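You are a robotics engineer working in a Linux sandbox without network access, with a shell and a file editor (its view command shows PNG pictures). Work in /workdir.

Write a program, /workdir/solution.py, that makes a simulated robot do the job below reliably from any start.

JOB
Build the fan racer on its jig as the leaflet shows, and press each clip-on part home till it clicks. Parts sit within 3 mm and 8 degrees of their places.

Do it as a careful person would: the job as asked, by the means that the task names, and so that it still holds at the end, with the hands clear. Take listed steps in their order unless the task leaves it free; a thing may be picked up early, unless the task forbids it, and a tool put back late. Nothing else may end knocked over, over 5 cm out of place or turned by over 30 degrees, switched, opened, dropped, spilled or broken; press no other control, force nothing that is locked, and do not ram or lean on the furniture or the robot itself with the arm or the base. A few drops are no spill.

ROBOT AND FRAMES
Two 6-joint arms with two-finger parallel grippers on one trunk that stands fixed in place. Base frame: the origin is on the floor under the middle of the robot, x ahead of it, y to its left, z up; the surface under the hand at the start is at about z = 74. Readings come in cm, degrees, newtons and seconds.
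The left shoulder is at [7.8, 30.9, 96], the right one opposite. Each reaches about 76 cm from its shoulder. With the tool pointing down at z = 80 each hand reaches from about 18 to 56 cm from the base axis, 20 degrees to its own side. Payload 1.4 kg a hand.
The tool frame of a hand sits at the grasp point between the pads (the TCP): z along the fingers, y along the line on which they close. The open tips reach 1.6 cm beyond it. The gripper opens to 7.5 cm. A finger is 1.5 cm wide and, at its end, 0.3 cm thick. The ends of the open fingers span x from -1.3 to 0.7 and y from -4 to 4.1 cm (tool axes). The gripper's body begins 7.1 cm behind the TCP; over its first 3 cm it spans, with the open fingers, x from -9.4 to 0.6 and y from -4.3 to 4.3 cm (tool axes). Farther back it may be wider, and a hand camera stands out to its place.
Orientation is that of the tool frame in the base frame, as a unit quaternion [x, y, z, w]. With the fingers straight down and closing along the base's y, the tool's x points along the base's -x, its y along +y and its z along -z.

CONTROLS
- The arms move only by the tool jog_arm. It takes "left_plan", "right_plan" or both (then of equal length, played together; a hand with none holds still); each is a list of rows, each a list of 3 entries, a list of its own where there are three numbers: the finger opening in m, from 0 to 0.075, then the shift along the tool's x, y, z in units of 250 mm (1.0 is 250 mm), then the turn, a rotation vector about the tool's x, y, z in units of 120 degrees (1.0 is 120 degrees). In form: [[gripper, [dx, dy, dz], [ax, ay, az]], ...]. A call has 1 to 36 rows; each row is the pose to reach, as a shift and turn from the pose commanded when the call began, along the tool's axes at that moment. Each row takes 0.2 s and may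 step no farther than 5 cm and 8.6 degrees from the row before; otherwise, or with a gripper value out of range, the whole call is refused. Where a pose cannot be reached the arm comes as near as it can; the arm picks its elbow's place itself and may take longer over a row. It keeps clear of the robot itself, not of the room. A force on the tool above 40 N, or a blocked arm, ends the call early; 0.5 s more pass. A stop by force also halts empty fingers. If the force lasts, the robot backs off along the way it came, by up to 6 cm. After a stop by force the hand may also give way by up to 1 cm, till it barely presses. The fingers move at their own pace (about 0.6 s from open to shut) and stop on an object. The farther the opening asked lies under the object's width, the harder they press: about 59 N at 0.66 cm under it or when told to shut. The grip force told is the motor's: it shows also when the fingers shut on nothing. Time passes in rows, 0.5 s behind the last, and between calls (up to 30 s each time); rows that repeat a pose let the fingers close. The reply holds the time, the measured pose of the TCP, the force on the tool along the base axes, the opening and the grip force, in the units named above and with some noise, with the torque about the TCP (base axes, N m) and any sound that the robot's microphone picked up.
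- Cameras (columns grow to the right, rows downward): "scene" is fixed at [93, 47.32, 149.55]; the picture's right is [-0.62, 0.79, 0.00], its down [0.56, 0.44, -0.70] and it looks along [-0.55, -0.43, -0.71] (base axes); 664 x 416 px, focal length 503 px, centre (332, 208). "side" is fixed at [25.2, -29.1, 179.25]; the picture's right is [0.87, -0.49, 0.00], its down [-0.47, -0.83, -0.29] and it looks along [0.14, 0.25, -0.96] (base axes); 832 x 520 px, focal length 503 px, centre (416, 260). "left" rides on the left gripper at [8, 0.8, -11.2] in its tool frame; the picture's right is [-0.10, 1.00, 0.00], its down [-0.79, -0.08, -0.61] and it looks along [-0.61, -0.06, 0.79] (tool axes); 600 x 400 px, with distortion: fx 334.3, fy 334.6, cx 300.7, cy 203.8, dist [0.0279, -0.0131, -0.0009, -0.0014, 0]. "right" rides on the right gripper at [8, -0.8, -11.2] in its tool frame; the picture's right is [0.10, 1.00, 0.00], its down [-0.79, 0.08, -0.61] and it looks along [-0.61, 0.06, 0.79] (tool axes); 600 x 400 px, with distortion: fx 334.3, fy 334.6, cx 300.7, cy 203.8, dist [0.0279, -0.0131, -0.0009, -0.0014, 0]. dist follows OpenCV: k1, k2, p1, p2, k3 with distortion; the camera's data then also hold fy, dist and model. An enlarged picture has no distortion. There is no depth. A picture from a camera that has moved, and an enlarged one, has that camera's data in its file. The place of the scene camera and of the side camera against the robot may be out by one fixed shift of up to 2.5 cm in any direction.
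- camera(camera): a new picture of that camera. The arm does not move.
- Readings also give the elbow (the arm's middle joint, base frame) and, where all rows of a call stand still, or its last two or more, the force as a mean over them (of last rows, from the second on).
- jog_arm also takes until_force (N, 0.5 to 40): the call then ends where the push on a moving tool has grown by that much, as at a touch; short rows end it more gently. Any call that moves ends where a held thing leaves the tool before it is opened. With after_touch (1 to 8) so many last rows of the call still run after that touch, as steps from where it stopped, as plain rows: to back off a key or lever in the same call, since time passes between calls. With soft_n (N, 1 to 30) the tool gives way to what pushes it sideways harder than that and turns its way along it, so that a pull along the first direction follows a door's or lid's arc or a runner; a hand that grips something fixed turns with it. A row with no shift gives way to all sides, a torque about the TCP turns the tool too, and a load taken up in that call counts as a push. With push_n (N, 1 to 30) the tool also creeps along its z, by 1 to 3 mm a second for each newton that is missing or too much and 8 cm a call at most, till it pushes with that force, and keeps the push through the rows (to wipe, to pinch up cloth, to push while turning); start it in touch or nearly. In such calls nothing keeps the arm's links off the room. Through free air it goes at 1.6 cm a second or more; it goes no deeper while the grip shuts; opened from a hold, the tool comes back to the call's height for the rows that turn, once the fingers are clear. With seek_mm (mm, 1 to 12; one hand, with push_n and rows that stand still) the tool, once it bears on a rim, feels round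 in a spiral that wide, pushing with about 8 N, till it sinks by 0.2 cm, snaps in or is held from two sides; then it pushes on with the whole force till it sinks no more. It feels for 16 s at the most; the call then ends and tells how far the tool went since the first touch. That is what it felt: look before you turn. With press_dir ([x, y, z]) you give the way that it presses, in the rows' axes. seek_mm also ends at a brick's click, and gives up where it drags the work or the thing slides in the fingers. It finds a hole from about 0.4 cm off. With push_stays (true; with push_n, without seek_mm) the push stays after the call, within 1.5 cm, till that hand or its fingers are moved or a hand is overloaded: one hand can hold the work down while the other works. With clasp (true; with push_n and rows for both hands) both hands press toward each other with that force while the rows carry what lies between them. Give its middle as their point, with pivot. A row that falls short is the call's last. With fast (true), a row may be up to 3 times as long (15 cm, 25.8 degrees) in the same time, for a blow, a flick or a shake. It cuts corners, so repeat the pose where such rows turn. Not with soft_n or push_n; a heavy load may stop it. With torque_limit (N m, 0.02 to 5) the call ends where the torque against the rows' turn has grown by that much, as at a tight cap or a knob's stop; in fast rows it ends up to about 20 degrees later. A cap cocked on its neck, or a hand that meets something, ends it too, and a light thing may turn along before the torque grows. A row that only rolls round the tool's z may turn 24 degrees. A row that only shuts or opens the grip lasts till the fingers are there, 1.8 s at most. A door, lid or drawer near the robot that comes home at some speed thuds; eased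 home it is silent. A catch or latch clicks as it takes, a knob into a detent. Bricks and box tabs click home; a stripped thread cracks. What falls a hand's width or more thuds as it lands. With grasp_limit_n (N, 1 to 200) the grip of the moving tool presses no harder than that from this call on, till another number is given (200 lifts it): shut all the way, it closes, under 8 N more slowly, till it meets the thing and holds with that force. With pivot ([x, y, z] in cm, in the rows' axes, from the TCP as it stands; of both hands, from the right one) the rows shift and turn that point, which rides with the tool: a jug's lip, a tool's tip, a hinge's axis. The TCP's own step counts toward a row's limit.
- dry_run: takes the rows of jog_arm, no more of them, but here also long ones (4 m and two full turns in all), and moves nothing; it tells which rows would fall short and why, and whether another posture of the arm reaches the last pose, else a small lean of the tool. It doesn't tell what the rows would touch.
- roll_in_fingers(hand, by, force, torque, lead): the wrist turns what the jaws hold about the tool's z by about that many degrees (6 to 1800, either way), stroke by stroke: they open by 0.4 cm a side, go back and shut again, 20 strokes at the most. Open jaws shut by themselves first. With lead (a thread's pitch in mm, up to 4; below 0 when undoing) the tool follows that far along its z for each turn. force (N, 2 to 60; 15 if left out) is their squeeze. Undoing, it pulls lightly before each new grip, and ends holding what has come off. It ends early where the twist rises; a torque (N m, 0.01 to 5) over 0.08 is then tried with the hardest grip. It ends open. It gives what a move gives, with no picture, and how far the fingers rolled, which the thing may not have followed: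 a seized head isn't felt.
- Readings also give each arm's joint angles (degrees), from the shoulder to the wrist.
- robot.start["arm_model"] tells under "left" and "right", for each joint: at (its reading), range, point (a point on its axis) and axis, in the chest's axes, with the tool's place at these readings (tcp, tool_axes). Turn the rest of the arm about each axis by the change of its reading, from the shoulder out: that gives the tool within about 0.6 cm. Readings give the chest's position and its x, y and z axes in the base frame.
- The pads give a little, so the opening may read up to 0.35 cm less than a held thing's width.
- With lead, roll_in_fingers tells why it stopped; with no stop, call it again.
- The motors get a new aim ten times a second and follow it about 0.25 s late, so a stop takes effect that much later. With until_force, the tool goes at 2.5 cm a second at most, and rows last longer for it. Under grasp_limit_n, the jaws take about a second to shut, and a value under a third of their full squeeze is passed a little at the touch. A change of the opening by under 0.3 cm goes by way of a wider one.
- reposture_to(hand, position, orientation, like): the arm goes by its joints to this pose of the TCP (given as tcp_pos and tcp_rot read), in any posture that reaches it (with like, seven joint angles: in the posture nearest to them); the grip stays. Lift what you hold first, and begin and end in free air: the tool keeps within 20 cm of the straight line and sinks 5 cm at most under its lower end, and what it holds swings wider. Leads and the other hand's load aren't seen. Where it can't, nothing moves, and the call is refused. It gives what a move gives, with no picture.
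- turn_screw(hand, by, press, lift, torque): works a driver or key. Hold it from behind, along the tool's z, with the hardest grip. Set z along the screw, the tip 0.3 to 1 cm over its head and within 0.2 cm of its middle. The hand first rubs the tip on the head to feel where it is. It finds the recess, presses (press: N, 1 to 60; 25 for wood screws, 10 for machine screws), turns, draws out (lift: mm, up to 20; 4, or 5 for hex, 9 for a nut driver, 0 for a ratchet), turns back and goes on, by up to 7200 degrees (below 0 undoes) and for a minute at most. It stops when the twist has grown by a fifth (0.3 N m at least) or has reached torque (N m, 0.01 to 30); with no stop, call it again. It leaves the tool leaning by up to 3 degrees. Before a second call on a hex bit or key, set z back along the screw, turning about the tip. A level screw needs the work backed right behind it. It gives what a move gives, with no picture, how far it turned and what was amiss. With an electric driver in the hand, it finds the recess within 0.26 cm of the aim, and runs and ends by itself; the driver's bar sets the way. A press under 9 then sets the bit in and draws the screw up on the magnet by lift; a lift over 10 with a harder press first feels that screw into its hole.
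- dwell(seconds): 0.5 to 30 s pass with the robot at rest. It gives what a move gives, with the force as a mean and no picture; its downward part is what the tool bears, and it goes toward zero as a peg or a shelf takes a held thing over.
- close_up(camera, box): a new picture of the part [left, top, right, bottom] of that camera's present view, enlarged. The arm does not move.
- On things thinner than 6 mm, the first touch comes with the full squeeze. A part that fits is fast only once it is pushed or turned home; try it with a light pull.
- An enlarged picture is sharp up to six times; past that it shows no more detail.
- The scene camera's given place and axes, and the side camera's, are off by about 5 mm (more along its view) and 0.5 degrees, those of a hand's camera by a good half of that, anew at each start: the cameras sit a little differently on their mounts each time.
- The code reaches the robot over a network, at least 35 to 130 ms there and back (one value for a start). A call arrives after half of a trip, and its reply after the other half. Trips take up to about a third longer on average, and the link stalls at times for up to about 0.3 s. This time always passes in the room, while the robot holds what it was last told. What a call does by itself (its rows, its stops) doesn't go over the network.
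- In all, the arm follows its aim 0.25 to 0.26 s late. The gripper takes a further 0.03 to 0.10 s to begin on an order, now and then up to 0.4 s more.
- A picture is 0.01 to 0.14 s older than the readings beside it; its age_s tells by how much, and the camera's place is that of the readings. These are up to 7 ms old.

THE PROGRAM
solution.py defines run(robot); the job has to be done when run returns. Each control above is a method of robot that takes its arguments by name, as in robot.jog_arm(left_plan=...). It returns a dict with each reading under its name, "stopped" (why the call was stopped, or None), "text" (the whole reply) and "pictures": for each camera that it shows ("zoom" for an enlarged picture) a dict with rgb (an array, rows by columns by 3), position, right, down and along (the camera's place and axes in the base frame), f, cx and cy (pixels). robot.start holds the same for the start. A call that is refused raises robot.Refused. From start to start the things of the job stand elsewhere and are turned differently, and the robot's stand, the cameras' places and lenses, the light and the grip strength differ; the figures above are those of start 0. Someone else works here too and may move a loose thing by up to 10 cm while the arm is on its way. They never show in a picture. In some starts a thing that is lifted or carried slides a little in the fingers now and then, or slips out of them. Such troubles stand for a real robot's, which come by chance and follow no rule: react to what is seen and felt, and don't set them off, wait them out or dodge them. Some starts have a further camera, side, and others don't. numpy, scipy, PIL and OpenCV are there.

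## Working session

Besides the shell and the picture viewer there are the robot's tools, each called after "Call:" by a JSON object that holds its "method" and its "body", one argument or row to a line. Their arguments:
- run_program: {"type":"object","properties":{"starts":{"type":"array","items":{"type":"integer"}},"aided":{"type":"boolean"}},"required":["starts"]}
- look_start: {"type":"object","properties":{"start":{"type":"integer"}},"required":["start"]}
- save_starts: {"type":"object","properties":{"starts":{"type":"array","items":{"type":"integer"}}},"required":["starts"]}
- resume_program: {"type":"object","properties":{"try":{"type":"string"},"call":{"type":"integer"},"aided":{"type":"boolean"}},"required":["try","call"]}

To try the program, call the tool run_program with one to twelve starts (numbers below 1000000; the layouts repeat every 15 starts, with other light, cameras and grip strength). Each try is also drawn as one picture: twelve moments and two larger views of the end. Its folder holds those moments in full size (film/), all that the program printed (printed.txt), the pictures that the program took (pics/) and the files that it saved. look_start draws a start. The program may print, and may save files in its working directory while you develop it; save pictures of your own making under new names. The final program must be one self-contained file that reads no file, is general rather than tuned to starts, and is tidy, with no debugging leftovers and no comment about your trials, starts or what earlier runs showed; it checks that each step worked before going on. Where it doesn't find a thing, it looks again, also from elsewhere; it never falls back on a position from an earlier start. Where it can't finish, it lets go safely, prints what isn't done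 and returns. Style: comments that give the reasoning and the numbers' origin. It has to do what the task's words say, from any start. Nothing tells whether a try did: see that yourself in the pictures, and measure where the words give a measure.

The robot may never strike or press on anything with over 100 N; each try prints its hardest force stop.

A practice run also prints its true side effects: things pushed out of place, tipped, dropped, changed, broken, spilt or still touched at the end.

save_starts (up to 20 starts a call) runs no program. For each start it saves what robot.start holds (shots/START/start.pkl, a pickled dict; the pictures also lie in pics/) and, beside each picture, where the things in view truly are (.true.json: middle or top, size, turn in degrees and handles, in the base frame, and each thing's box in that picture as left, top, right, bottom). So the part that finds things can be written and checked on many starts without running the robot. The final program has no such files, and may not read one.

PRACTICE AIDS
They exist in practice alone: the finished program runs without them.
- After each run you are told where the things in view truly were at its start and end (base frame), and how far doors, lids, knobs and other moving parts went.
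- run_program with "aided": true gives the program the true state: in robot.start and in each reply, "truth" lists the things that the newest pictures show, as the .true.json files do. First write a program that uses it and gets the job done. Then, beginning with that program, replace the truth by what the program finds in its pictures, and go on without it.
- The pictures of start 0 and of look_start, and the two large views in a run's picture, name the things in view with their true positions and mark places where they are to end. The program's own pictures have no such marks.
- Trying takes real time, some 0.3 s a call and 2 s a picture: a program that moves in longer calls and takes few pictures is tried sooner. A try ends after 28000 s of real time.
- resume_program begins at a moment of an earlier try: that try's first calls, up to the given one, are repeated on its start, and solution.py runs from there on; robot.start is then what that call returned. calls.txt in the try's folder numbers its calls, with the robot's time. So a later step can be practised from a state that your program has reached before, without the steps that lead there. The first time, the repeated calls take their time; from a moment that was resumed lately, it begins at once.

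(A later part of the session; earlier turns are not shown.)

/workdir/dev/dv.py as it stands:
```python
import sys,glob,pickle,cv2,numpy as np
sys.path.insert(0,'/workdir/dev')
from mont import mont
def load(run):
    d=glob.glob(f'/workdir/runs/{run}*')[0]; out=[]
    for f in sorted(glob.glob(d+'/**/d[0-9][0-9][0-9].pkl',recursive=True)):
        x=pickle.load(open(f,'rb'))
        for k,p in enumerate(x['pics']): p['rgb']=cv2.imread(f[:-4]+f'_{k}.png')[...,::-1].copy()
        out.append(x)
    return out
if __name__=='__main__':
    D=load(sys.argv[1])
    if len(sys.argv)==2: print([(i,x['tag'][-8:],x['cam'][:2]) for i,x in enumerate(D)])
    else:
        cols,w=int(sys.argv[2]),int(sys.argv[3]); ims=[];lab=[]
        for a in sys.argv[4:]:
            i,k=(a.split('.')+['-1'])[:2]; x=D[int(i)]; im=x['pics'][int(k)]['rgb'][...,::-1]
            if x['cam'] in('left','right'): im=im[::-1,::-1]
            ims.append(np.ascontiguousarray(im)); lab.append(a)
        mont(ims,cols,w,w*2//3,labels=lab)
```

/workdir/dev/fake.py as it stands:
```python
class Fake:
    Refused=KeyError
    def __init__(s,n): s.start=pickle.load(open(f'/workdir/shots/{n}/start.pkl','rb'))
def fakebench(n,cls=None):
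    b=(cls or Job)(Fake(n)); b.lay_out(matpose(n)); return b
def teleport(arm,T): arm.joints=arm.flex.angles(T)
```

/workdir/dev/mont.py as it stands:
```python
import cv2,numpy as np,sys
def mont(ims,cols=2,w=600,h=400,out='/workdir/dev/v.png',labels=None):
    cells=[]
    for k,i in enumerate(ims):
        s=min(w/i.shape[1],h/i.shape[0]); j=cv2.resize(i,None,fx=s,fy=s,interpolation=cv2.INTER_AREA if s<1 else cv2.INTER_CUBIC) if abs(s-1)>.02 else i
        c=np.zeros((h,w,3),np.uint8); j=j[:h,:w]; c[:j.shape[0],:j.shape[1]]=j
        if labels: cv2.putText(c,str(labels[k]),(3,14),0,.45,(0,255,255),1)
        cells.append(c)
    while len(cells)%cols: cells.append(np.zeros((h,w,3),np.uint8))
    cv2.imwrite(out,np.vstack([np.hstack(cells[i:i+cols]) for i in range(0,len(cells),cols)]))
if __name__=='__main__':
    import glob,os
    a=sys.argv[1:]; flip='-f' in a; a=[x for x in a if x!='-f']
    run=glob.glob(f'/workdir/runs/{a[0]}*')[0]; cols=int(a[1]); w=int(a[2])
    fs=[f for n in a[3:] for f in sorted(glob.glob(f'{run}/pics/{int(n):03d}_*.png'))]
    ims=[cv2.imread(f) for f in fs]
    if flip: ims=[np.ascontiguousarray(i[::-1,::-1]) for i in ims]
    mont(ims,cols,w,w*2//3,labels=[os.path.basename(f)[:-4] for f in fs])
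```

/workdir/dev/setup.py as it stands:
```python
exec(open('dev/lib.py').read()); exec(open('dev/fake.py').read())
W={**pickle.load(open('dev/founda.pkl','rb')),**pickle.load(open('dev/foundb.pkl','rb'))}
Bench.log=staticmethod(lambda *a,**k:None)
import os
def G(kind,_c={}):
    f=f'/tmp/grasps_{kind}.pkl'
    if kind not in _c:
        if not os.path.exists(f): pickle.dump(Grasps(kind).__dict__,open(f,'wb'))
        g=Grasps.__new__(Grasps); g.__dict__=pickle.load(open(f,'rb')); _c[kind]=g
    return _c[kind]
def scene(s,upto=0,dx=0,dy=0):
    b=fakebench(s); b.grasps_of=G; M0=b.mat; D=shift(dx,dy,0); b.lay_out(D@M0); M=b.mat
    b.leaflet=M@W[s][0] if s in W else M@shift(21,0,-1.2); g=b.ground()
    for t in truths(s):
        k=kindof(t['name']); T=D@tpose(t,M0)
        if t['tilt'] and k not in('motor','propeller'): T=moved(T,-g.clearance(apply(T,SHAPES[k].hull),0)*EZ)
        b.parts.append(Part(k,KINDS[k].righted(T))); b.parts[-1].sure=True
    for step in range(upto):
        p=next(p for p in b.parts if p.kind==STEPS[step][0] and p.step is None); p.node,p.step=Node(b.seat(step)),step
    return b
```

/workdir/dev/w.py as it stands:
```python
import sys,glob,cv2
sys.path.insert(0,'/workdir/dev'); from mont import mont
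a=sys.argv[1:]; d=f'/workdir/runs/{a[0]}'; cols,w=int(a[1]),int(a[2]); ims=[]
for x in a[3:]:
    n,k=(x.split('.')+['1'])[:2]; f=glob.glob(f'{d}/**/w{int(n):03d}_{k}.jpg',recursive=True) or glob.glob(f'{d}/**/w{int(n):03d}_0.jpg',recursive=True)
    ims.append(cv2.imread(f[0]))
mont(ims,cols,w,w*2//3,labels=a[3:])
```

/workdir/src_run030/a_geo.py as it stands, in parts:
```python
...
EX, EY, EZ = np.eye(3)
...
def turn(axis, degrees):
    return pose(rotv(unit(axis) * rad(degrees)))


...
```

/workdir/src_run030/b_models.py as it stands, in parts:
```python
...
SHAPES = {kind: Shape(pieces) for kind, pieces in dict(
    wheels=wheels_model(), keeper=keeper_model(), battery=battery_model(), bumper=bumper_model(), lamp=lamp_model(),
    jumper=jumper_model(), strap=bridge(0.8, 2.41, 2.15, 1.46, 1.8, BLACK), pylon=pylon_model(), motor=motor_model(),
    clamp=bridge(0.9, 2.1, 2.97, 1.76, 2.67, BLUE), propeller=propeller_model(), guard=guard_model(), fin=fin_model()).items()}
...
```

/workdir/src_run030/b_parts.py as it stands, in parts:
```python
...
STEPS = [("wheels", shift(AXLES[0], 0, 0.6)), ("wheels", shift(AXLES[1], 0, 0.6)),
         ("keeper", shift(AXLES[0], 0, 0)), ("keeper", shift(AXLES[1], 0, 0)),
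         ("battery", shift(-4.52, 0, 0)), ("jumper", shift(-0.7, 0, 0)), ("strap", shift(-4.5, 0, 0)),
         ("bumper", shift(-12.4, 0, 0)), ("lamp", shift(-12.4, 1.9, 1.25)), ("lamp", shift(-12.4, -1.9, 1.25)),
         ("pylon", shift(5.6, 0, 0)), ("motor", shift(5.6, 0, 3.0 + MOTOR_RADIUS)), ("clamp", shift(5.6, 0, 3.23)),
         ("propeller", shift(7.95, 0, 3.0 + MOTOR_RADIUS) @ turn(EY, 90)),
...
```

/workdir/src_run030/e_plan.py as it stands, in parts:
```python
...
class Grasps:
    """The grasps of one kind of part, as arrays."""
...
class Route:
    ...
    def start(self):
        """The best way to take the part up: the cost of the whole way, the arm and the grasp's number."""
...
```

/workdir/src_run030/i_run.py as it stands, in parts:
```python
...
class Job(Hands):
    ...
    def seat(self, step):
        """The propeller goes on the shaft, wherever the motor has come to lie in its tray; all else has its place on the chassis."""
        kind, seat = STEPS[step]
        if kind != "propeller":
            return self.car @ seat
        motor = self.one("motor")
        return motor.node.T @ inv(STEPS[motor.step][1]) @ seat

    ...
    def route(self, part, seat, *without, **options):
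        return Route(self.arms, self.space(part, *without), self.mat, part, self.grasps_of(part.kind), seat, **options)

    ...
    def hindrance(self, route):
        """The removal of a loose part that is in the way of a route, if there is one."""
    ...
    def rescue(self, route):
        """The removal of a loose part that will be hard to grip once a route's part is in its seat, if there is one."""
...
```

View /workdir/dev/v.png

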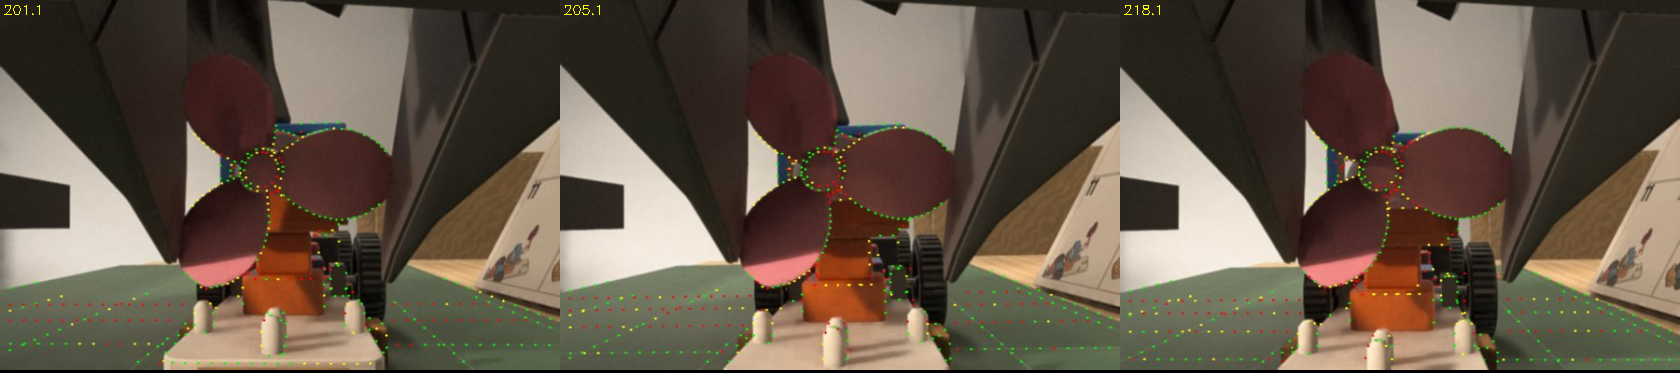

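```bash
cd /workdir && for f in $(ls -d runs/02[4-9]_*); do if grep -q "TRUE.*prop" $f/log.txt; then echo "== $f"; awk '/^STEP 12/{p=1} /^STEP 14/{p=0} p' $f/log.txt | grep -E "TRUE|gauge|  in " | cut -c1-200; fi; done | head -90; sed -n 130,330p src/c_fit.py | grep -n "class Fit" 
```

```text
== runs/024_start1
 h0.49 h0.43 h0.49 (0.03,0.13) h0.44 (-0.07,0.09) h0.43 (-0.09,0.10) h0.43 (0.01,0.07) TRUE | motor 7.62,-0.72,4.40 t90 y180.0 | pylon 7.12,-0.52,2.00 t0 y-90.0 | clamp 7.12,-0.62,5.70 t1 y-90.0
 LOOSE -0.00,0.00,0.45 open +1.21 jump 0.07,0.04,0.11 shot 71 TRUE | motor 7.62,-0.72,4.40 t90 y-180.0 | pylon 7.12,-0.52,2.00 t0 y-90.0 | clamp 7.12,-0.52,4.80 t0 y-90.0 | propeller 31.52,-4.32,0.10 
 shot 74 TRUE | motor 7.62,-0.72,4.40 t90 y-180.0 | pylon 7.12,-0.52,2.00 t0 y-90.0 | clamp 7.12,-0.52,4.70 t0 y-90.0 | propeller 31.52,-4.32,0.10 t0 y-90.0
 gauge 0.41 -1.7,0.4,0.2° -0.01,-0.17,0.02 78
 h0.33  in [0. 0.] h0.34 h0.34 (0.12,-0.03) h0.34 (0.02,0.09) believed 9.84,0.12,4.04 TRUE | motor 7.52,-0.72,4.40 t90 y-180.0 | pylon 7.12,-0.52,2.00 t0 y-90.0 | clamp 7.12,-0.52,4.70 t0 y-90.0 | pro
  in [-0.05 -0.05] h0.34 h0.34 (0.05,0.08) h0.36 (0.04,-0.01) believed 9.78,0.28,4.23 TRUE | motor 7.52,-0.72,4.50 t90 y-59.0 | pylon 7.12,-0.62,2.10 t0 y-90.0 | clamp 7.12,-0.62,4.80 t0 y-90.0 | prop
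  in [ 0.15 -0.05] h0.34 h0.33 (0.15,0.09) h0.33 (0.08,0.04) believed 9.65,0.03,4.15 TRUE | motor 7.62,-0.32,4.50 t90 y-179.0 | pylon 7.12,-0.52,2.10 t0 y-89.0 | clamp 7.22,-0.52,4.80 t0 y-90.0 | prop
  in [-0.15  0.1 ] h0.31 h0.33 (0.07,0.09) h0.33 (0.11,-0.10) h0.35 (0.02,0.11) h0.34 (0.10,-0.10) believed 9.64,0.27,4.12 TRUE | motor 7.52,-0.62,4.50 t90 y176.0 | pylon 7.12,-0.62,2.10 t0 y-90.0 | c
  in [ 0.05 -0.2 ] h0.27 h0.28 (0.17,0.13) h0.28 (-0.01,-0.10) h0.28 (0.09,-0.04) h0.27 (0.17,-0.06) believed 9.61,0.09,4.39 TRUE | motor 1.22,-1.32,3.00 t37 y-118.0 | pylon 3.62,-1.62,3.00 t95 y157.0
  in [-0.2  0. ] h0.27 h0.28 (-0.08,-0.13) h0.28 (0.11,0.04) h0.28 (0.04,0.09) h0.27 (0.04,-0.03) believed 9.83,0.42,4.11 TRUE | motor 1.22,-1.32,3.00 t37 y-118.0 | pylon 3.62,-1.62,3.00 t95 y157.0 | 
  in [0.1  0.15] h0.29 h0.29 (0.02,0.04) believed 9.95,0.10,3.93 TRUE | motor 1.22,-1.32,3.00 t37 y-118.0 | pylon 3.62,-1.62,3.00 t95 y157.0 | clamp 1.12,-0.82,2.80 t95 y157.0 | propeller 11.52,-0.82,
 h0.31  in [0. 0.] h0.33 h0.34 (0.06,0.10) h0.34 (0.05,0.08) h0.34 (0.12,-0.09) h0.34 (-0.19,-0.03) believed 9.67,0.33,4.01 TRUE | motor 1.32,-1.22,3.00 t36 y-118.0 | pylon 3.82,-1.52,3.00 t94 y158.0 
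  in [ 0.   -0.05] h0.33 h0.35 (0.20,-0.03) h0.33 (-0.22,0.08) h0.33 (0.11,0.05) h0.33 (0.12,0.15) believed 9.70,0.11,3.97 TRUE | motor 1.32,-1.22,3.00 t35 y-118.0 | pylon 3.82,-1.52,3.00 t93 y158.0 |
  in [0.1  0.05] h0.34 h0.34 (-0.02,-0.05) believed 9.77,0.12,4.06 TRUE | motor 1.32,-1.22,3.00 t35 y-118.0 | pylon 3.82,-1.52,2.90 t93 y159.0 | clamp 1.22,-0.72,2.80 t93 y159.0 | propeller 11.42,-0.6
  in [-0.15  0.1 ] h0.34 h0.35 (-0.01,0.04) believed 9.79,0.26,3.83 TRUE | motor 1.32,-1.12,3.00 t35 y-118.0 | pylon 3.82,-1.52,2.90 t93 y159.0 | clamp 1.22,-0.72,2.80 t93 y159.0 | propeller 11.42,-0.
== runs/024_start12
 h0.50 h0.52 h0.44 (-0.13,0.03) h0.46 (-0.00,-0.02) TRUE | motor 4.62,-0.72,4.40 t90 y179.0 | pylon 4.12,-0.52,2.00 t0 y-90.0 | clamp 4.12,-0.52,5.80 t1 y-90.0
 PULL -0.06,0.03,0.21 <snap, pop jog_arm t=354.2> F3 shot 64 TRUE | motor 4.52,-0.72,4.40 t89 y-84.0 | pylon 4.12,-0.52,2.00 t1 y-90.0 | clamp 4.12,-0.62,4.70 t1 y-90.0 | propeller 28.52,-4.32,0.10 t0
 lift -0.02,0.03,0.62 shot 65 TRUE | motor 4.52,-0.72,4.90 t89 y-89.0 | pylon 4.12,-0.52,2.60 t1 y-90.0 | clamp 4.12,-0.52,5.30 t1 y-90.0 | propeller 28.52,-4.32,0.10 t0 y-90.0
 down -0.00,0.01,-0.02 F3 F6 shot 66 TRUE | motor 4.52,-0.72,4.40 t90 y-90.0 | pylon 4.02,-0.52,2.00 t0 y-90.0 | clamp 4.02,-0.52,4.70 t0 y-90.0 | propeller 28.52,-4.32,0.10 t0 y-90.0
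 open +1.21 jump 0.12,0.19,-0.04 deep <snap jog_arm t=381.5> w 4.14 F3 F6 F10 F15 shot 69 TRUE | motor 4.52,-0.72,4.40 t90 y5.0 | pylon 4.12,-0.52,2.00 t1 y-90.0 | clamp 4.12,-0.62,4.70 t1 y-90.0 | pr
 shot 70 TRUE | motor 4.52,-0.72,4.40 t90 y179.0 | pylon 4.12,-0.52,2.00 t0 y-90.0 | clamp 4.12,-0.52,4.70 t0 y-90.0 | propeller 28.52,-4.32,0.10 t0 y-90.0
 gauge 0.38 -0.8,0.5,0.0° 0.03,-0.16,0.02 74
 h0.38  in [0. 0.] h0.38 h0.37 (-0.25,-0.13) h0.36 (-0.26,-0.14) h0.38 (-0.26,-0.29) h0.36 (-0.16,-0.08) believed 9.91,-0.77,4.27 TRUE | motor 4.52,-0.52,4.40 t90 y179.0 | pylon 4.02,-0.32,2.00 t0 y-9
  in [0.05 0.05] h0.31 h0.30 (0.36,-0.04) h0.30 (0.16,0.06) h0.30 (0.12,0.02) h0.30 (0.27,-0.03) believed 10.04,-0.44,4.51 TRUE | motor -1.98,-1.52,2.90 t49 y-116.0 | pylon 0.42,-2.12,2.80 t89 y158.0 
  in [-0.1  -0.05] h0.23 h0.25 (-0.14,-0.11) h0.27 (-0.15,0.06) h0.30 (0.36,0.07) h0.30 (-0.20,0.11) believed 9.27,-0.92,4.39 TRUE | motor -1.98,-1.62,2.90 t50 y-115.0 | pylon 0.42,-2.12,2.80 t88 y160
  in [-0.05  0.2 ] h0.28 h0.33 (0.11,-0.01) h0.31 (0.03,0.02) believed 9.88,-0.69,4.60 TRUE | motor -1.98,-1.62,2.90 t50 y-115.0 | pylon 0.42,-2.12,2.80 t88 y160.0 | clamp -2.08,-1.12,2.80 t88 y160.0 
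  in [ 0.05 -0.2 ] h0.27 h0.28 (-0.24,-0.20) h0.24 (-0.27,-0.13) h0.26 (-0.25,-0.16) h0.26 (-0.20,-0.21) believed 9.92,-0.68,4.01 TRUE | motor -1.98,-1.62,2.90 t51 y-114.0 | pylon 0.42,-2.12,2.80 t88 
  in [-0.25  0.  ] h0.29 h0.35 (0.62,0.35) h0.27 (-0.05,-0.01) believed 9.82,-0.92,4.30 TRUE | motor -1.98,-1.62,2.90 t51 y-114.0 | pylon 0.42,-2.12,2.80 t88 y160.0 | clamp -2.08,-1.12,2.80 t88 y160.0
  in [0.2  0.15] h0.31ABORT
== runs/024_start14
 h0.47 h0.47 h0.42 (0.05,-0.03) TRUE | motor 7.12,-0.42,4.40 t90 y180.0 | pylon 6.62,-0.52,2.00 t0 y-90.0 | clamp 6.62,-0.62,5.60 t1 y90.0
 LOOSE 0.06,-0.04,0.30 open +1.21 jump 0.01,0.02,0.05 shot 82 TRUE | motor 7.12,-0.42,4.40 t90 y180.0 | pylon 6.62,-0.52,2.00 t0 y-90.0 | clamp 6.72,-0.62,4.80 t0 y90.0 | propeller 31.02,-4.32,0.10 t0
 shot 85 TRUE | motor 7.12,-0.42,4.40 t90 y180.0 | pylon 6.62,-0.52,2.00 t0 y-90.0 | clamp 6.62,-0.52,4.70 t0 y90.0 | propeller 31.02,-4.32,0.10 t0 y-90.0
 gauge 0.42 -0.2,0.4,-0.2° -0.01,0.15,0.02 89
 h0.32  in [0. 0.] h0.31 h0.31 (0.05,0.01) believed 9.62,-0.27,4.58 TRUE | motor 7.12,-0.42,4.40 t90 y180.0 | pylon 6.62,-0.52,2.00 t0 y-90.0 | clamp 6.62,-0.52,4.70 t0 y90.0 | propeller 10.62,-0.32,3
  in [0. 0.] h0.33 h0.35 (-0.02,-0.10) h0.34 (0.08,-0.14) h0.33 (0.05,-0.10) h0.33 (-0.07,0.03) believed 9.84,-0.68,4.68 TRUE | motor 7.12,-0.62,4.50 t90 y174.0 | pylon 6.72,-0.52,2.10 t0 y-92.0 | cla
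  in [0.05 0.05] h0.31 h0.31 (-0.19,0.03) h0.32 (0.10,-0.21) h0.31 (-0.23,0.13) h0.31 (0.14,0.04) believed 9.71,-0.28,4.73 TRUE | motor 7.12,-0.62,4.50 t90 y175.0 | pylon 6.72,-0.52,2.10 t0 y-92.0 | c
  in [-0.15  0.05] h0.34 h0.35 (0.31,-0.17) h0.32 (-0.10,0.16) h0.32 (-0.07,0.02) believed 9.66,-0.63,4.70 TRUE | motor 7.02,-0.62,4.50 t90 y175.0 | pylon 6.62,-0.52,2.10 t0 y-92.0 | clamp 6.62,-0.52,
  in [ 0.15 -0.15] h0.35 h0.35 (-0.19,0.03) h0.34 (0.09,0.02) h0.34 (0.17,0.13) h0.34 (-0.07,-0.03) believed 9.60,-0.50,4.55 TRUE | motor 7.02,-0.62,4.50 t90 y175.0 | pylon 6.62,-0.52,2.10 t0 y-91.0 |
  in [-0.2  -0.05] h0.32 h0.32 (0.31,-0.13) h0.31 (0.10,0.13) h0.32 (-0.03,-0.03) believed 9.60,-0.90,4.60 TRUE | motor 7.02,-0.62,4.50 t90 y176.0 | pylon 6.62,-0.52,2.10 t0 y-91.0 | clamp 6.62,-0.52,
  in [0.   0.25] h0.31 h0.28 (0.11,0.18) h0.32 (0.03,0.01) believed 9.78,-0.24,4.85 TRUE | motor 5.82,-0.52,4.90 t75 y-125.0 | pylon 6.02,-0.42,2.50 t15 y-75.0 | clamp 5.32,-0.52,5.10 t15 y105.0 | pro
== runs/024_start2
 h0.52 h0.50 h0.49 (0.03,-0.04) TRUE | motor 5.12,-0.22,4.40 t90 y179.0 | pylon 4.62,-0.02,2.00 t0 y-90.0 | clamp 4.62,-0.02,5.80 t1 y90.0
 PULL <snap jog_arm t=300.2> 0.10,0.01,0.04 shot 59 TRUE | motor 5.12,-0.22,4.40 t90 y-123.0 | pylon 4.62,-0.02,2.00 t0 y-90.0 | clamp 4.62,-0.02,4.70 t1 y89.0 | propeller 29.02,-3.82,0.10 t0 y-90.0
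 <pop jog_arm t=301.8> open +1.21 jump -0.01,-0.02,-0.06 deep <snap jog_arm t=314.6> w 4.14 F3 F6 F10 F15 shot 62 TRUE | motor 5.12,0.18,4.40 t90 y180.0 | pylon 4.62,-0.02,2.00 t0 y-90.0 | clamp 4.62,
 shot 63 TRUE | motor 5.12,0.18,4.40 t90 y-180.0 | pylon 4.62,-0.02,2.00 t0 y-90.0 | clamp 4.62,-0.02,4.70 t0 y89.0 | propeller 29.02,-3.82,0.10 t0 y-90.0
 gauge 0.39 -0.5,0.4,0.1° -0.01,0.19,0.02 67
 h0.40  in [0. 0.] h0.40 h0.42 (0.06,0.03) believed 9.72,-0.21,4.60 TRUE | motor 5.12,0.18,4.40 t90 y180.0 | pylon 4.62,-0.02,2.00 t0 y-90.0 | clamp 4.62,-0.02,4.70 t0 y89.0 | propeller 8.72,0.28,3.90
 open +1.05 jump -0.05,0.04,0.03 end 0.58 TRUE | pylon 4.52,-0.02,2.10 t0 y-90.0 | propeller 7.62,0.08,4.00 t90 y180.0
 deep w 4.14 F3 F6 F10 F15 shot 90 TRUE | motor 4.92,-0.02,4.40 t90 y178.0 | pylon 4.52,-0.02,2.00 t0 y-91.0 | clamp 4.52,-0.12,4.70 t1 y89.0 | propeller 7.52,-0.02,3.90 t90 y178.0
 shot 91 TRUE | motor 4.92,-0.02,4.40 t90 y178.0 | pylon 4.52,-0.02,2.00 t0 y-91.0 | clamp 4.52,-0.02,4.70 t0 y89.0 | propeller 7.52,-0.02,3.90 t90 y178.0
== runs/024_start3
 h0.36 h0.33 h0.33 (0.01,-0.11) h0.32 (-0.07,-0.01) TRUE | motor 7.02,-1.22,4.40 t90 y0.0 | pylon 6.62,-1.02,2.00 t0 y-90.0 | clamp 6.72,-1.02,5.90 t1 y89.0
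 PULL <snap jog_arm t=350.9> 0.03,-0.08,-0.09 shot 69 TRUE | motor 7.02,-1.12,4.40 t90 y0.0 | pylon 6.62,-1.02,2.00 t0 y-90.0 | clamp 6.62,-1.02,4.70 t1 y89.0 | propeller 31.22,-4.62,0.10 t0 y-121.0
 gauge 0.34 -0.4,0.3,0.7° -0.03,-0.13,0.01 73
== runs/024_start6
 h0.38 h0.35 h0.31 (-0.05,0.15) h0.33 (0.03,0.06) TRUE | motor 6.62,-0.12,4.40 t90 y179.0 | pylon 6.12,-0.02,2.00 t0 y-90.0 | clamp 6.12,-0.02,5.70 t1 y-91.0
 LOOSE 0.04,-0.03,0.31 open +1.21 jump 0.06,0.07,0.13 shot 54 TRUE | motor 6.62,-0.12,4.40 t90 y180.0 | pylon 6.12,-0.02,2.00 t0 y-90.0 | clamp 6.22,-0.02,4.80 t0 y-90.0 | propeller 30.52,-3.82,0.10 t
 shot 57 TRUE | motor 6.62,-0.12,4.40 t90 y180.0 | pylon 6.12,-0.02,2.00 t0 y-90.0 | clamp 6.12,-0.02,4.70 t0 y-90.0 | propeller 30.52,-3.82,0.10 t0 y-90.0
 gauge 0.43 -1.5,0.4,0.1° 0.02,-0.05,0.03 61
 h0.29  in [0. 0.] h0.28 h0.29 (0.04,0.01) believed 9.76,-0.48,4.51 TRUE | motor 6.62,-0.12,4.40 t90 y180.0 | pylon 6.12,-0.02,2.00 t0 y-90.0 | clamp 6.12,-0.02,4.70 t0 y-90.0 | propeller 10.32,0.08,3
  in [0. 0.] h0.30 h0.28 (0.02,-0.01) believed 9.79,-0.63,4.59 TRUE | motor 6.52,-0.22,4.50 t90 y-22.0 | pylon 6.12,-0.02,2.10 t0 y-92.0 | clamp 6.12,-0.02,4.80 t0 y-92.0 | propeller 10.32,-0.12,4.00 
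== runs/024_start7
 h0.61 h0.50 h0.47 (-0.02,0.02) TRUE | motor 6.52,0.78,4.40 t90 y179.0 | pylon 6.12,0.98,2.00 t0 y-90.0 | clamp 6.12,0.88,5.90 t0 y90.0
 PULL <snap, pop jog_arm t=414.7> -0.01,0.03,-0.08 shot 78 TRUE | motor 6.52,0.78,4.40 t90 y179.0 | pylon 6.12,0.98,2.00 t0 y-90.0 | clamp 6.12,0.98,4.70 t0 y90.0 | propeller 30.42,-3.22,0.40 t45 y-10
 lift -0.02,0.01,0.04 shot 79 TRUE | motor 6.52,0.78,4.50 t90 y179.0 | pylon 6.12,0.88,2.10 t0 y-90.0 | clamp 6.12,0.88,4.80 t0 y90.0 | propeller 30.42,-3.22,0.40 t45 y-106.0
 down -0.09,-0.02,-0.00 F3 F6 shot 80 TRUE | motor 6.52,0.78,4.40 t90 y179.0 | pylon 6.12,0.88,2.00 t0 y-90.0 | clamp 6.12,0.88,4.70 t0 y90.0 | propeller 30.42,-3.22,0.40 t45 y-106.0
 open +1.21 jump -0.02,-0.02,-0.00 deep <snap jog_arm t=436.3> w 4.15 F3 F6 F10 F15 shot 83 TRUE | motor 6.52,0.78,4.40 t90 y180.0 | pylon 6.12,0.88,2.00 t1 y-90.0 | clamp 6.12,0.88,4.70 t1 y90.0 | pr
 shot 84 TRUE | motor 6.52,0.78,4.40 t90 y180.0 | pylon 6.12,0.98,2.00 t0 y-90.0 | clamp 6.12,0.98,4.70 t0 y90.0 | propeller 30.42,-3.22,0.40 t45 y-106.0
 gauge 0.36 -0.1,0.5,0.1° -0.07,-0.13,0.01 88
== runs/024_start8
 h0.44 h0.37 h0.40 (-0.02,-0.01) TRUE | motor 5.12,1.78,4.40 t90 y180.0 | pylon 4.62,1.98,2.00 t0 y-90.0 | clamp 4.52,1.98,5.70 t1 y-90.0
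 PULL <snap jog_arm t=252.4> 0.05,0.03,0.05 shot 54 TRUE | motor 5.12,1.78,4.40 t90 y-176.0 | pylon 4.62,1.98,2.00 t0 y-90.0 | clamp 4.62,1.98,4.70 t1 y-90.0 | propeller 29.02,-1.82,0.10 t0 y-90.0
 gauge 0.40 -1.8,0.3,-0.2° 0.04,0.19,0.03 58
 h0.37  in [0. 0.] h0.39 h0.37 (0.10,0.02) h0.38 (0.00,-0.08) believed 9.64,-0.23,4.58 TRUE | motor 5.12,2.18,4.40 t90 y180.0 | pylon 4.62,1.98,2.00 t0 y-90.0 | clamp 4.62,1.98,4.70 t0 y-90.0 | propel
  in [-0.05  0.05] h0.40 h0.39 (0.09,0.04) h0.38 (0.10,0.06) h0.37 (0.04,0.11) h0.39 (-0.02,-0.07) believed 9.62,-0.36,4.74 TRUE | motor 5.02,2.08,4.50 t90 y179.0 | pylon 4.62,1.98,2.10 t0 y-91.0 | cl
 <snap, pop jog_arm t=395.4>  in [0.1 0.1] h0.35 h0.39 (0.08,0.34) h0.36 (0.34,0.51) h0.35 (0.13,0.41) h0.34 (-0.16,0.12) believed 9.16,-0.22,4.88 TRUE | motor 5.72,2.18,4.80 t94 y163.0 | pylon 4.92,1
 open +1.05 jump -0.01,0.01,0.00 end 0.36 TRUE | pylon 4.52,1.98,2.00 t0 y-92.0 | propeller 7.42,2.08,3.80 t94 y-168.0
 deep w 3.39 F3 F6 F10 F15 shot 93 TRUE | motor -2.18,6.18,1.10 t98 y-74.0 | pylon 1.72,1.18,2.60 t70 y-131.0 | clamp -3.18,6.18,0.80 t93 y-28.0 | propeller -2.28,8.88,0.80 t98 y102.0
 shot 94 TRUE | motor -2.18,6.28,1.10 t98 y-73.0 | pylon 1.72,1.28,2.60 t70 y-129.0 | clamp -3.18,6.28,0.80 t93 y-27.0 | propeller -2.38,8.98,0.80 t98 y103.0
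== runs/024_start9
 h0.55 h0.50 h0.52 (0.04,-0.18) h0.49 (-0.06,-0.09) h0.44 (-0.04,-0.04) TRUE | motor 3.12,-1.12,4.40 t90 y179.0 | pylon 2.62,-1.02,2.00 t0 y-90.0 | clamp 2.62,-1.02,5.60 t0 y90.0
 LOOSE -0.01,0.11,0.24 open +1.21 jump 0.04,0.09,0.23 shot 56 TRUE | motor 3.12,-1.12,4.40 t90 y179.0 | pylon 2.62,-1.02,2.00 t0 y-90.0 | clamp 2.62,-1.12,4.80 t0 y90.0 | propeller 27.02,-4.82,0.10 t0
 shot 59 TRUE | motor 3.12,-1.12,4.40 t90 y179.0 | pylon 2.62,-1.02,2.00 t0 y-90.0 | clamp 2.62,-1.02,4.70 t0 y90.0 | propeller 27.02,-4.82,0.10 t0 y-90.0
 gauge 0.42 -1.8,0.1,-0.2° 0.05,-0.09,0.03 63
 h0.28  in [0. 0.] h0.29 h0.29 (-0.07,0.04) believed 9.82,0.30,4.01 TRUE | motor 3.12,-1.12,4.40 t90 y179.0 | pylon 2.62,-1.02,2.00 t0 y-90.0 | clamp 2.62,-1.02,4.70 t0 y90.0 | propeller 6.92,-0.92,4.
== runs/026_start31
 h0.47  in [0. 0.] h0.52 h0.55 (-0.07,0.12) h0.54 (-0.06,0.10) h0.53 (-0.00,0.07) F0:0.08,-0.13,0.37 HOME 201
99:class Fit:
```

```bash
cd /workdir && sed -n '/^class Fit/,/^def align_roughly/p' src/c_fit.py | head -120; sed -n 95,182p src/a_geo.py
```

```text
class Fit:
    """Fits all free nodes of some views and things at once, searching ever closer (reaches, in cm at
    the thing) to where the last round left the edges."""

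    def __init__(self, views, things, reaches=(0.5, 0.25, 0.12, 0.06), tie=None, spacing=7):
        nodes = [v.eye for v in views] + [t.node for t in things] + ([tie.carrier, tie.rider] if tie else [])
        self.nodes = [n for n in dict.fromkeys(nodes) if n.free]
        self.tie = tie
        for reach in reaches:
            self.marks = []
            for view, thing in product(views, things):
                if thing.weight and (view.eye.free or thing.node.free or not self.nodes):
                    sparse = spacing if thing.node.free else 2 * spacing
                    self.marks.append(Marks(view, things, thing, sparse))
                    if thing.lines is not None and reach < 1.6:     # farther off, one line passes for the next
                        self.marks.append(Marks(view, things, thing, sparse, printed=True))
            self.marks = [m for m in self.marks if m.count]
            for m in self.marks:
                m.reach = int(np.clip(reach * np.median(m.scale), 3, 60))
                m.search(m.reach)
            for narrowing in (1, 0.5, 0.25, 0.15):
                self.improve(narrowing)

    def span(self, node):
        k = 6 * self.nodes.index(node)
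        return slice(k, k + 6)

    def improve(self, narrowing):
        """One Gauss-Newton step, in which edges that are far off count for little."""
        n = 6 * len(self.nodes)
        H, g = np.zeros((n, n)), np.zeros(n)
        for node in self.nodes:
            H[self.span(node), self.span(node)] += node.firmness
            g[self.span(node)] += node.firmness @ gap(node.prior, node.T)
        for m in self.marks:
            error, slope, points = m.errors()
            noise = m.noise()
            m.agreed = m.score / (1 + (error / np.maximum(2.5 * noise, narrowing * m.reach)) ** 2) ** 2
            J = np.zeros((m.count, n))
            for node, sign in ((m.thing.node, 1), (m.view.eye, -1)):
                if node.free:
                    J[:, self.span(node)] += sign * np.c_[np.cross(points - node.T[:3, 3], slope), slope]
            weighted = J.T * (m.agreed * m.trust / noise ** 2)
            H, g = H + weighted @ J, g + weighted @ error
        if self.tie:
            error, J = self.tie_terms()
            H, g = H + J.T @ self.tie.firmness @ J, g - J.T @ self.tie.firmness @ error
        self.spread = np.linalg.inv(H)
        step = self.spread @ g
        for node in self.nodes:
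            node.T = nudged(node.T, step[self.span(node)])
            node.spread = self.spread[self.span(node), self.span(node)]

    def tie_terms(self):
        error, by_carrier, by_rider = self.tie.terms()
        J = np.zeros((6, 6 * len(self.nodes)))
        for node, by in ((self.tie.carrier, by_carrier), (self.tie.rider, by_rider)):
            if node.free:
                J[:, self.span(node)] = by
        return error, J

    def support(self, thing=None, view=None, printed=False):
        """The share of the expected edges that was found in its place, how many were expected, and their weight."""
        chosen = [m for m in self.marks
                  if thing in (None, m.thing) and view in (None, m.view) and m.printed == printed]
        total = sum(m.trust.sum() for m in chosen)
        return sum((m.agreed * m.trust).sum() for m in chosen) / max(total, 1e-6), sum(m.count for m in chosen), total


def mat_tint(view, things):
    """The colour cast and exposure of a view: how far the mat in it lies from its usual tone."""
    grid = view.grid(20).reshape(-1, 2)
    on_mat = cast(view.eye.T[:3, 3], view.rays(grid), view.solids(things))[2] == MAT
    found = tones(view.colours(grid[on_mat])) - TONES[MAT] if on_mat.sum() > 25 else view.tint[None]
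    green = found[:, 0] < np.percentile(found[:, 0], 15) + 0.12     # whatever else may be there is redder
    return np.median(found[green], 0)


def paint_likes(rgb, tint):
    """For each pixel, how like each paint it is. The tails are heavy because of sheen and reflections.
    Where only the red is overexposed, it may truly be up to a half stronger."""
    def likes(colours):
        tone, weights = (tones(colours) - tint).astype(np.float32), PLAY ** -2
        terms = np.concatenate([tone ** 2, tone, np.ones_like(tone[..., :1])], -1)
        miss = terms @ np.c_[weights, -2 * weights * TONES, (weights * TONES ** 2).sum(1)].T.astype(np.float32)
        return (1 + miss / 8) ** -5.5 / PLAY.prod(1).astype(np.float32)

    like, clipped = likes(rgb), (rgb[..., 0] > 245) & (rgb[..., 1] < 205)
    like[clipped] = np.max([likes(rgb[clipped] * (more, 1, 1)) for more in (1, 1.15, 1.3, 1.5)], 0)
    return like


def paint_odds(rgb, tint):
    """For each pixel, how likely each of the plain paints is."""
    like = paint_likes(rgb, tint)
    like[..., [HIDDEN, CHROME, PRINT, HOLE]] = 0
    return like / like.sum(-1, keepdims=True)


def align_roughly(view, things, rng):
    return np.c_[np.sqrt(1 - z * z) * np.cos(angle), np.sqrt(1 - z * z) * np.sin(angle), z]


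ALL_ROUND = directions(64)


class Piece:
    """A convex solid of one paint: the hull of some points, grown by a rounding radius. A smooth one
    stands for a curved surface and shows no creases."""

    def __init__(self, points, paint, rounding=0.0, trust=1.0, smooth=False):
        points = np.asarray(points, float)
        hull = ConvexHull(points)
        same = np.abs(hull.equations[:, None] - hull.equations[None]).max(2) < 1e-5
        firsts, face = np.unique(same.argmax(1), return_inverse=True)
        self.normals = hull.equations[firsts, :3]
        self.levels = rounding - hull.equations[firsts, 3]
        edges = [(*np.delete(hull.simplices[i], k), face[i], face[j])
                 for i, others in enumerate(hull.neighbors) for k, j in enumerate(others)
                 if i < j and face[i] != face[j]]
        edges = np.array(edges)
        self.ends = points[edges[:, :2]]
        self.sides = edges[:, 2:]
        self.corners = points[hull.vertices]
        self.middle = (self.corners.min(0) + self.corners.max(0)) / 2
        self.radius = norm(self.corners - self.middle, axis=1).max() + 1.8 * rounding
        self.paint, self.rounding, self.trust, self.smooth = paint, rounding, trust, smooth


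def box(xs, ys, zs, paint, rounding=0.0, trust=1.0):
    spans = [(min(s) + rounding, max(s) - rounding) for s in (xs, ys, zs)]
    return Piece(list(product(*spans)), paint, rounding, trust)


def slab(half_x, half_y, corner, zs, paint, rounding=0.0, at=(0, 0), facets=3):
    """An upright block whose plan has round corners."""
    arc = rad(np.linspace(0, 90, facets + 1))
    plan = [(sx * (half_x - corner + (corner - rounding) * np.cos(a)) + at[0],
             sy * (half_y - corner + (corner - rounding) * np.sin(a)) + at[1])
            for a in arc for sx in (-1, 1) for sy in (-1, 1)]
    return Piece([(x, y, z) for x, y in plan for z in (zs[0] + rounding, zs[1] - rounding)], paint, rounding)


def lathe(profile, axis, at, paint, facets=20, trust=1.0, smooth=False):
    """A convex solid of revolution from (height, radius) pairs along the axis with that number."""
    arc = np.arange(facets) * 2 * np.pi / facets
    fair = 2 / (1 + np.cos(np.pi / facets))     # so that the facets lie as far in as the corners lie out
    points = [(h, r * fair * np.cos(a), r * fair * np.sin(a)) for h, r in profile for a in arc]
    return Piece(np.roll(points, axis, axis=1) + at, paint, trust=trust, smooth=smooth)


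def prism(outline, axis, span, paint, rounding=0.0, trust=1.0):
    """An outline in the two other axes (in their natural order), drawn out along the axis with that number."""
    return Piece([np.insert(np.array(p, float), axis, h) for p in outline for h in span], paint, rounding, trust)


class Shape(list):
    """The pieces that make up one thing."""

    def __init__(self, pieces):
        super().__init__(pieces)
        self.middles, self.radii = np.array([p.middle for p in self]), np.array([p.radius for p in self])
        corners = np.vstack([p.corners + p.rounding * np.sign(p.corners - p.middle) for p in self])
        self.hull = corners[ConvexHull(corners).vertices]
        self.middle = (corners.min(0) + corners.max(0)) / 2
        self.radius = norm(corners - self.middle, axis=1).max()

    @cached_property
    def skin(self):
        """Its surface in some 200 patches: their middles, their paints, and the area that each shows to each of ALL_ROUND."""
        line = np.linspace(-self.radius, self.radius, 36)
        grid = np.array(list(product(line, line, [0])))
        hits = []
        for k, direction in enumerate(ALL_ROUND):
            rays = unit(grid @ (aligning(EZ, direction) @ rotv(k * EZ)).T - 100 * direction)
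            reach, who, paint, normal = cast(self.middle + 100 * direction, rays, [(self, np.eye(4))])
            hits.append(np.c_[self.middle + 100 * direction + rays * reach[:, None], normal, paint, np.full(len(rays), k)][who == 0])
        hits = np.vstack(hits)
        for size in 0.3 * 1.15 ** np.arange(16):
            keys = np.c_[np.floor(hits[:, :3] / size), np.abs(hits[:, 3:6]).argmax(1), hits[:, 6]] @ 100.0 ** np.arange(5)
            _, first, patch, counts = np.unique(keys, return_index=True, return_inverse=True, return_counts=True)
            if len(first) < 220:
                break
        middles = np.array([np.bincount(patch, c) for c in hits.T[:3]]).T / counts[:, None]
        areas = np.zeros((len(ALL_ROUND), len(first)), np.float32)
        np.add.at(areas, (hits[:, 7].astype(int), patch), (line[1] - line[0]) ** 2)
        return middles.astype(np.float32), hits[first, 6].astype(int), areas
```

```bash
cd /workdir && for s in 46 47 48 53 54 58; do grep -E "^STEP|^END" runs/030_start$s/log.txt | sed -E 's/STEP ([0-9]+) [a-z]+ t=([0-9]+) cpu=([0-9]+)/\1:\2\/\3/' | tr '\n' ' '; echo; done; awk '/^STEP 3/{p=1} /^STEP 5/{p=0} p' runs/030_start47/log.txt | cut -c1-260; ls runs | tail -30 | head -12
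```

```text
0:128/13 1:224/28 2:287/31 3:449/58 4:573/120 5:842/339 6:901/344 7:969/351 8:1023/355 9:1089/364 10:1145/368 11:1216/382 12:1289/389 13:1366/398 14:1574/421 15:1638/426 END cpu 439.764939423 
0:121/12 1:216/28 2:273/35 3:335/45 4:406/61 5:578/138 6:812/334 7:872/337 8:959/344 9:1022/353 10:1071/357 11:1193/364 12:1316/373 13:1385/381 14:1559/398 15:1623/407 END cpu 415.238771244 
0:141/13 1:213/19 2:274/26 3:344/31 4:438/49 5:675/201 6:824/384 7:887/390 8:946/397 9:1002/405 10:1071/411 11:1187/420 12:1312/430 13:1399/438 14:1549/453 15:1632/464 END cpu 471.10849095 
0:132/13 1:213/24 2:268/27 3:324/34 4:384/47 5:477/72 6:583/134 7:778/358 8:838/364 9:891/372 10:954/377 11:1026/385 12:1145/394 13:1221/401 14:1429/420 15:1504/430 END cpu 437.186201239 
0:115/13 1:186/21 2:241/24 3:327/32 4:479/65 5:830/324 6:891/330 7:954/336 8:1015/343 9:1262/364 10:1339/370 11:1410/379 12:1482/387 13:1572/397 14:1732/413 15:1799/422 END cpu 427.439759599 
0:121/14 1:212/27 2:278/31 3:343/40 4:396/52 5:492/87 6:698/264 7:834/338 8:898/344 9:974/353 10:1049/359 11:1224/383 12:1301/390 13:1397/400 14:1556/416 15:1611/426 END cpu 431.769581168 
STEP 3 keeper t=335 cpu=45
 inspect keeper 2 views sup 0.73 margin 0.08 at [-1.7 32.2  0.7] tilt 0 52
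 take left cost 6.2 w 2.79/5.1 weak 2.0 tilt 30 [0.68 0.01 1] [0.68 0.02 1] g2.77/12 g2.71/56 off 0.09 sup 0.59 in hand -0.3,0.6,0.6° 0.01,0.07,0.02 55
 h0.69  in [0. 0.] h0.65 h0.62 (-0.05,0.15) h0.61 (0.04,0.06) <snap jog_arm t=402.2> F0:0.01,0.05,0.07 HOME 59
 open +0.50 jump 0.09,0.03,0.08 end 0.76 accept 0.03 0.4 0.3,0.1,-0.2° -0.01,0.02,-0.01 60
STEP 4 battery t=406 cpu=61
 inspect battery 2 views sup 0.56 margin 1.00 at [-13.8 -19.3   0.8] tilt 1 62
 take right cost 7.3 w 2.64/4.9 weak 1.6 tilt 35 [0.56 0.09 1] [0.56 0.12 1] g2.55/13 g2.51/57 off 0.11 sup 0.46 in hand 0.7,0.4,-0.5° -0.07,0.05,0.04 65
 h0.48  in [0. 0.] (noslid 0.38>0.47 0.45 1) h0.38 (noslid 0.39>0.45 0.42 1) h0.39 (-0.13,-0.20) (noslid 0.37>0.44 0.40 1) h0.37 (-0.01,0.16) (noslid 0.37>0.46 0.44 1) h0.37 (0.05,-0.04) F0:0.04,-0.03,0.01 snug -0.44,-0.11,-0.03 HOME 70
 open +1.21 jump 0.02,0.03,0.03 end 0.49 accept 0.24 1.1 0.1,1.1,0.2° -0.22,-0.03,-0.09 71
 gauge 0.47 -0.0,0.2,0.2° -0.07,-0.04,-0.01 75
027_start36
027_start38
027_start39
027_start40
027_start42
028_start0
029_start30
029_start33
029_start34
029_start35
029_start36
029_start38
```

```bash
cd /workdir && cat > dev/t59.py <<'EOF'
exec(open('dev/setup.py').read())
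import time,cProfile,pstats
for s in (2,1):
  for step in (3,4):
    b=scene(s,step); k=STEPS[step][0]; p=next(p for p in b.parts if p.kind==k and p.step is None)
    b.inspect=lambda p:None
    t=time.time(); r=b.route(p,b.seat(step)); t1=time.time(); r.start; t2=time.time(); x=b.rescue(r); t3=time.time(); y=b.hindrance(r); t4=time.time()
    print(s,k,len(r.grasps.tool),len(r.few),'route %.1f start %.1f (%.1f) rescue %.1f hind %.1f'%(t1-t,t2-t1,r.start[0],t3-t2,t4-t3),x and x.part.kind,y and y.part.kind,r.direct)
t=time.time(); Grasps('battery'); print(time.time()-t)
EOF
python3 dev/t59.py
```

```text
2 keeper 19670 477 route 0.3 start 0.0 (5.7) rescue 0.0 hind 0.0 None None True
2 battery 20246 439 route 0.4 start 0.0 (6.3) rescue 0.0 hind 0.0 None None True
1 keeper 19670 439 route 0.3 start 0.0 (9.0) rescue 0.0 hind 0.0 None None True
1 battery 20246 432 route 0.4 start 0.2 (11.1) rescue 0.5 hind 0.0 None None False
2.9264144897460938
```

```bash
cd /workdir && cat > dev/t60.py <<'EOF'
exec(open('dev/lib.py').read())
P=np.vstack([p.corners for p in SHAPES['propeller']])
for a in range(-30,40,4):
    d=turn(EZ,a)[:3,0]; Q=P@turn(EZ,a)[:3,:3]; i,j=Q[:,0].argmax(),Q[:,0].argmin()
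    print(a,'w %.2f'%(Q[i,0]-Q[j,0]),Q[i].round(2),Q[j].round(2))
EOF
python3 dev/t60.py; cat dev/lib.py dev/fake.py | head -60; python3 dev/w.py 030_start55 2 700 227.1 228.1
```

```text
-30 w 6.30 [ 3.34 -0.9   0.62] [-2.96 -1.67  0.35]
-26 w 6.34 [ 3.27 -1.13  0.62] [-3.07 -1.46  0.35]
-22 w 6.35 [ 3.19 -1.35  0.62] [-3.16 -1.24  0.35]
-18 w 6.33 [ 3.08 -1.57  0.62] [-3.24 -1.02  0.35]
-14 w 6.27 [ 2.97 -1.78  0.62] [-3.31 -0.79  0.35]
-10 w 6.19 [ 2.83 -1.99  0.62] [-3.35 -0.56  0.35]
-6 w 6.07 [ 2.69 -2.18  0.62] [-3.38 -0.32  0.35]
-2 w 5.96 [ 2.56 -1.61  0.76] [-3.4  -0.08  0.35]
2 w 5.84 [ 2.45 -1.79  0.76] [-3.39  0.15  0.35]
6 w 5.73 [ 2.32 -1.96  0.76] [-3.42 -0.54  0.62]
10 w 5.76 [2.31 1.77 0.17] [-3.45 -0.3   0.62]
14 w 5.89 [2.43 1.6  0.17] [-3.46 -0.06  0.62]
18 w 6.00 [2.55 2.25 0.35] [-3.46  0.18  0.62]
22 w 6.13 [2.7  2.06 0.35] [-3.44  0.42  0.62]
26 w 6.23 [2.84 1.87 0.35] [-3.4   0.66  0.62]
30 w 6.30 [2.96 1.67 0.35] [-3.34  0.9   0.62]
34 w 6.34 [3.07 1.46 0.35] [-3.27  1.13  0.62]
38 w 6.35 [3.16 1.24 0.35] [-3.19  1.35  0.62]
import os
os.environ['OMP_NUM_THREADS']=os.environ['OPENBLAS_NUM_THREADS']='1'
import sys,pickle,json,glob
sys.path.insert(0,'/workdir/dev')
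for f in sorted(glob.glob('/workdir/src/*.py')): exec(compile(open(f).read(),f,'exec'))
from dv import load
from mont import mont
np.set_printoptions(suppress=True,precision=3,linewidth=170)
def meas(r,side): return pose(Rotation.from_quat(r[side+'_tcp_rot']).as_matrix(),r[side+'_tcp_pos'])
def draw(view,fit,scale=1,flip=None,crop=None):
    im=np.clip(view.rgb[...,::-1],0,255).astype(np.uint8)
    if scale!=1: im=cv2.resize(im,None,fx=scale,fy=scale,interpolation=cv2.INTER_CUBIC)
    im=np.ascontiguousarray(im)
    for m in (fit.marks if fit else []):
        if m.view is view:
            px=view.pixels(apply(m.thing.node.T,m.points))*scale
            for p,a in zip(px,m.agreed):
                c=(0,255,0) if a>.4 else (0,255,255) if a>.1 else (0,0,255)
                cv2.circle(im,tuple(np.round((p-.5)*8).astype(int)),5 if scale<1.5 else 8,c,-1,cv2.LINE_AA,3)
    if crop is not None:
        c=(np.array(crop)*scale).astype(int); im=im[max(0,c[1]):c[3],max(0,c[0]):c[2]]
    if (view.hand is not None) if flip is None else flip: im=np.ascontiguousarray(im[::-1,::-1])
    return im
def truths(s):
    seen={}
    for f in glob.glob(f'/workdir/shots/{s%15}/pics/*.true.json'):
        for t in json.load(open(f))['things']: seen[(t['name'],tuple(t['centre']))]=t
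    return [t for k,t in sorted(seen.items())]
def matpose(s):
    g=[t for t in truths(s) if t['name']=='fan guard'][0]['centre']; return shift(g[0]+.48,g[1]+21.98,75.2)
def kindof(name): return 'wheels' if 'wheel' in name else name.split()[-1]
def tpose(t,M=None):
    k=kindof(t['name'])
    if k=='motor': return M@shift(10.0,-30.37,1.38)@turn(EZ,-90)
    if k=='propeller': return M@shift(.5,-30.47,1.0)@turn(EZ,-90)
    mid=SHAPES[k].middle
    T=shift(*t['centre'])@turn(EZ,t['yaw'])@shift(*-mid)
    if k!='wheels' and t['tilt']==0: T[2,3]=t['foot_top_z'][0]
    return T
def oldfingers(w):
    L=[]
    for s in(-1,1):
        for prof in ([(1.6,-.6,.3),(-1.1,-3.4,.75)],[(-1.1,-3.4,.75),(-6.,-8.5,2.9),(-7.5,-9.4,2.9)]):
            L.append(Piece([(x,s*(w/2+y),z) for z,xb,t in prof for x in(xb,.65) for y in(0,t)],HIDDEN,.12,0))
    return L+[box((-9.4,.7),(-4.8,4.8),(-11,-6.9),HIDDEN,trust=0)]
def mkviews(x,cm=1.,degrees=4):
    cam=x['cam']; T=camera_pose(x['pics'][0]); eye=Node(T,cm,degrees); hand=None
    if cam in('left','right'): hand=(oldfingers(x['r'][cam+'_width']),inv(T)@meas(x['r'],cam))
    return [View(p,eye,hand=hand) for p in x['pics']]
def trueworld(s):
    M=matpose(s); th=[Thing(MAT_SHAPE,M,lines=MAT_LINES),Thing(CHASSIS_SHAPE,M@CHASSIS_ON_MAT)]
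    for t in truths(s):
        k=kindof(t['name'])
        if t['tilt']==0 or k=='motor': th.append(Thing(SHAPES[k],tpose(t,M),.7))
    return th
rng=np.random.default_rng(0)
def locate(V,th,fine=True):
    t=mat_tint(V[0].rgb)
    for v in V: v.tint=np.r_[t,0]
    align_roughly(V[0],th,rng); f=Fit(V[:1],th,(1.2,.7,.4,.25))
```

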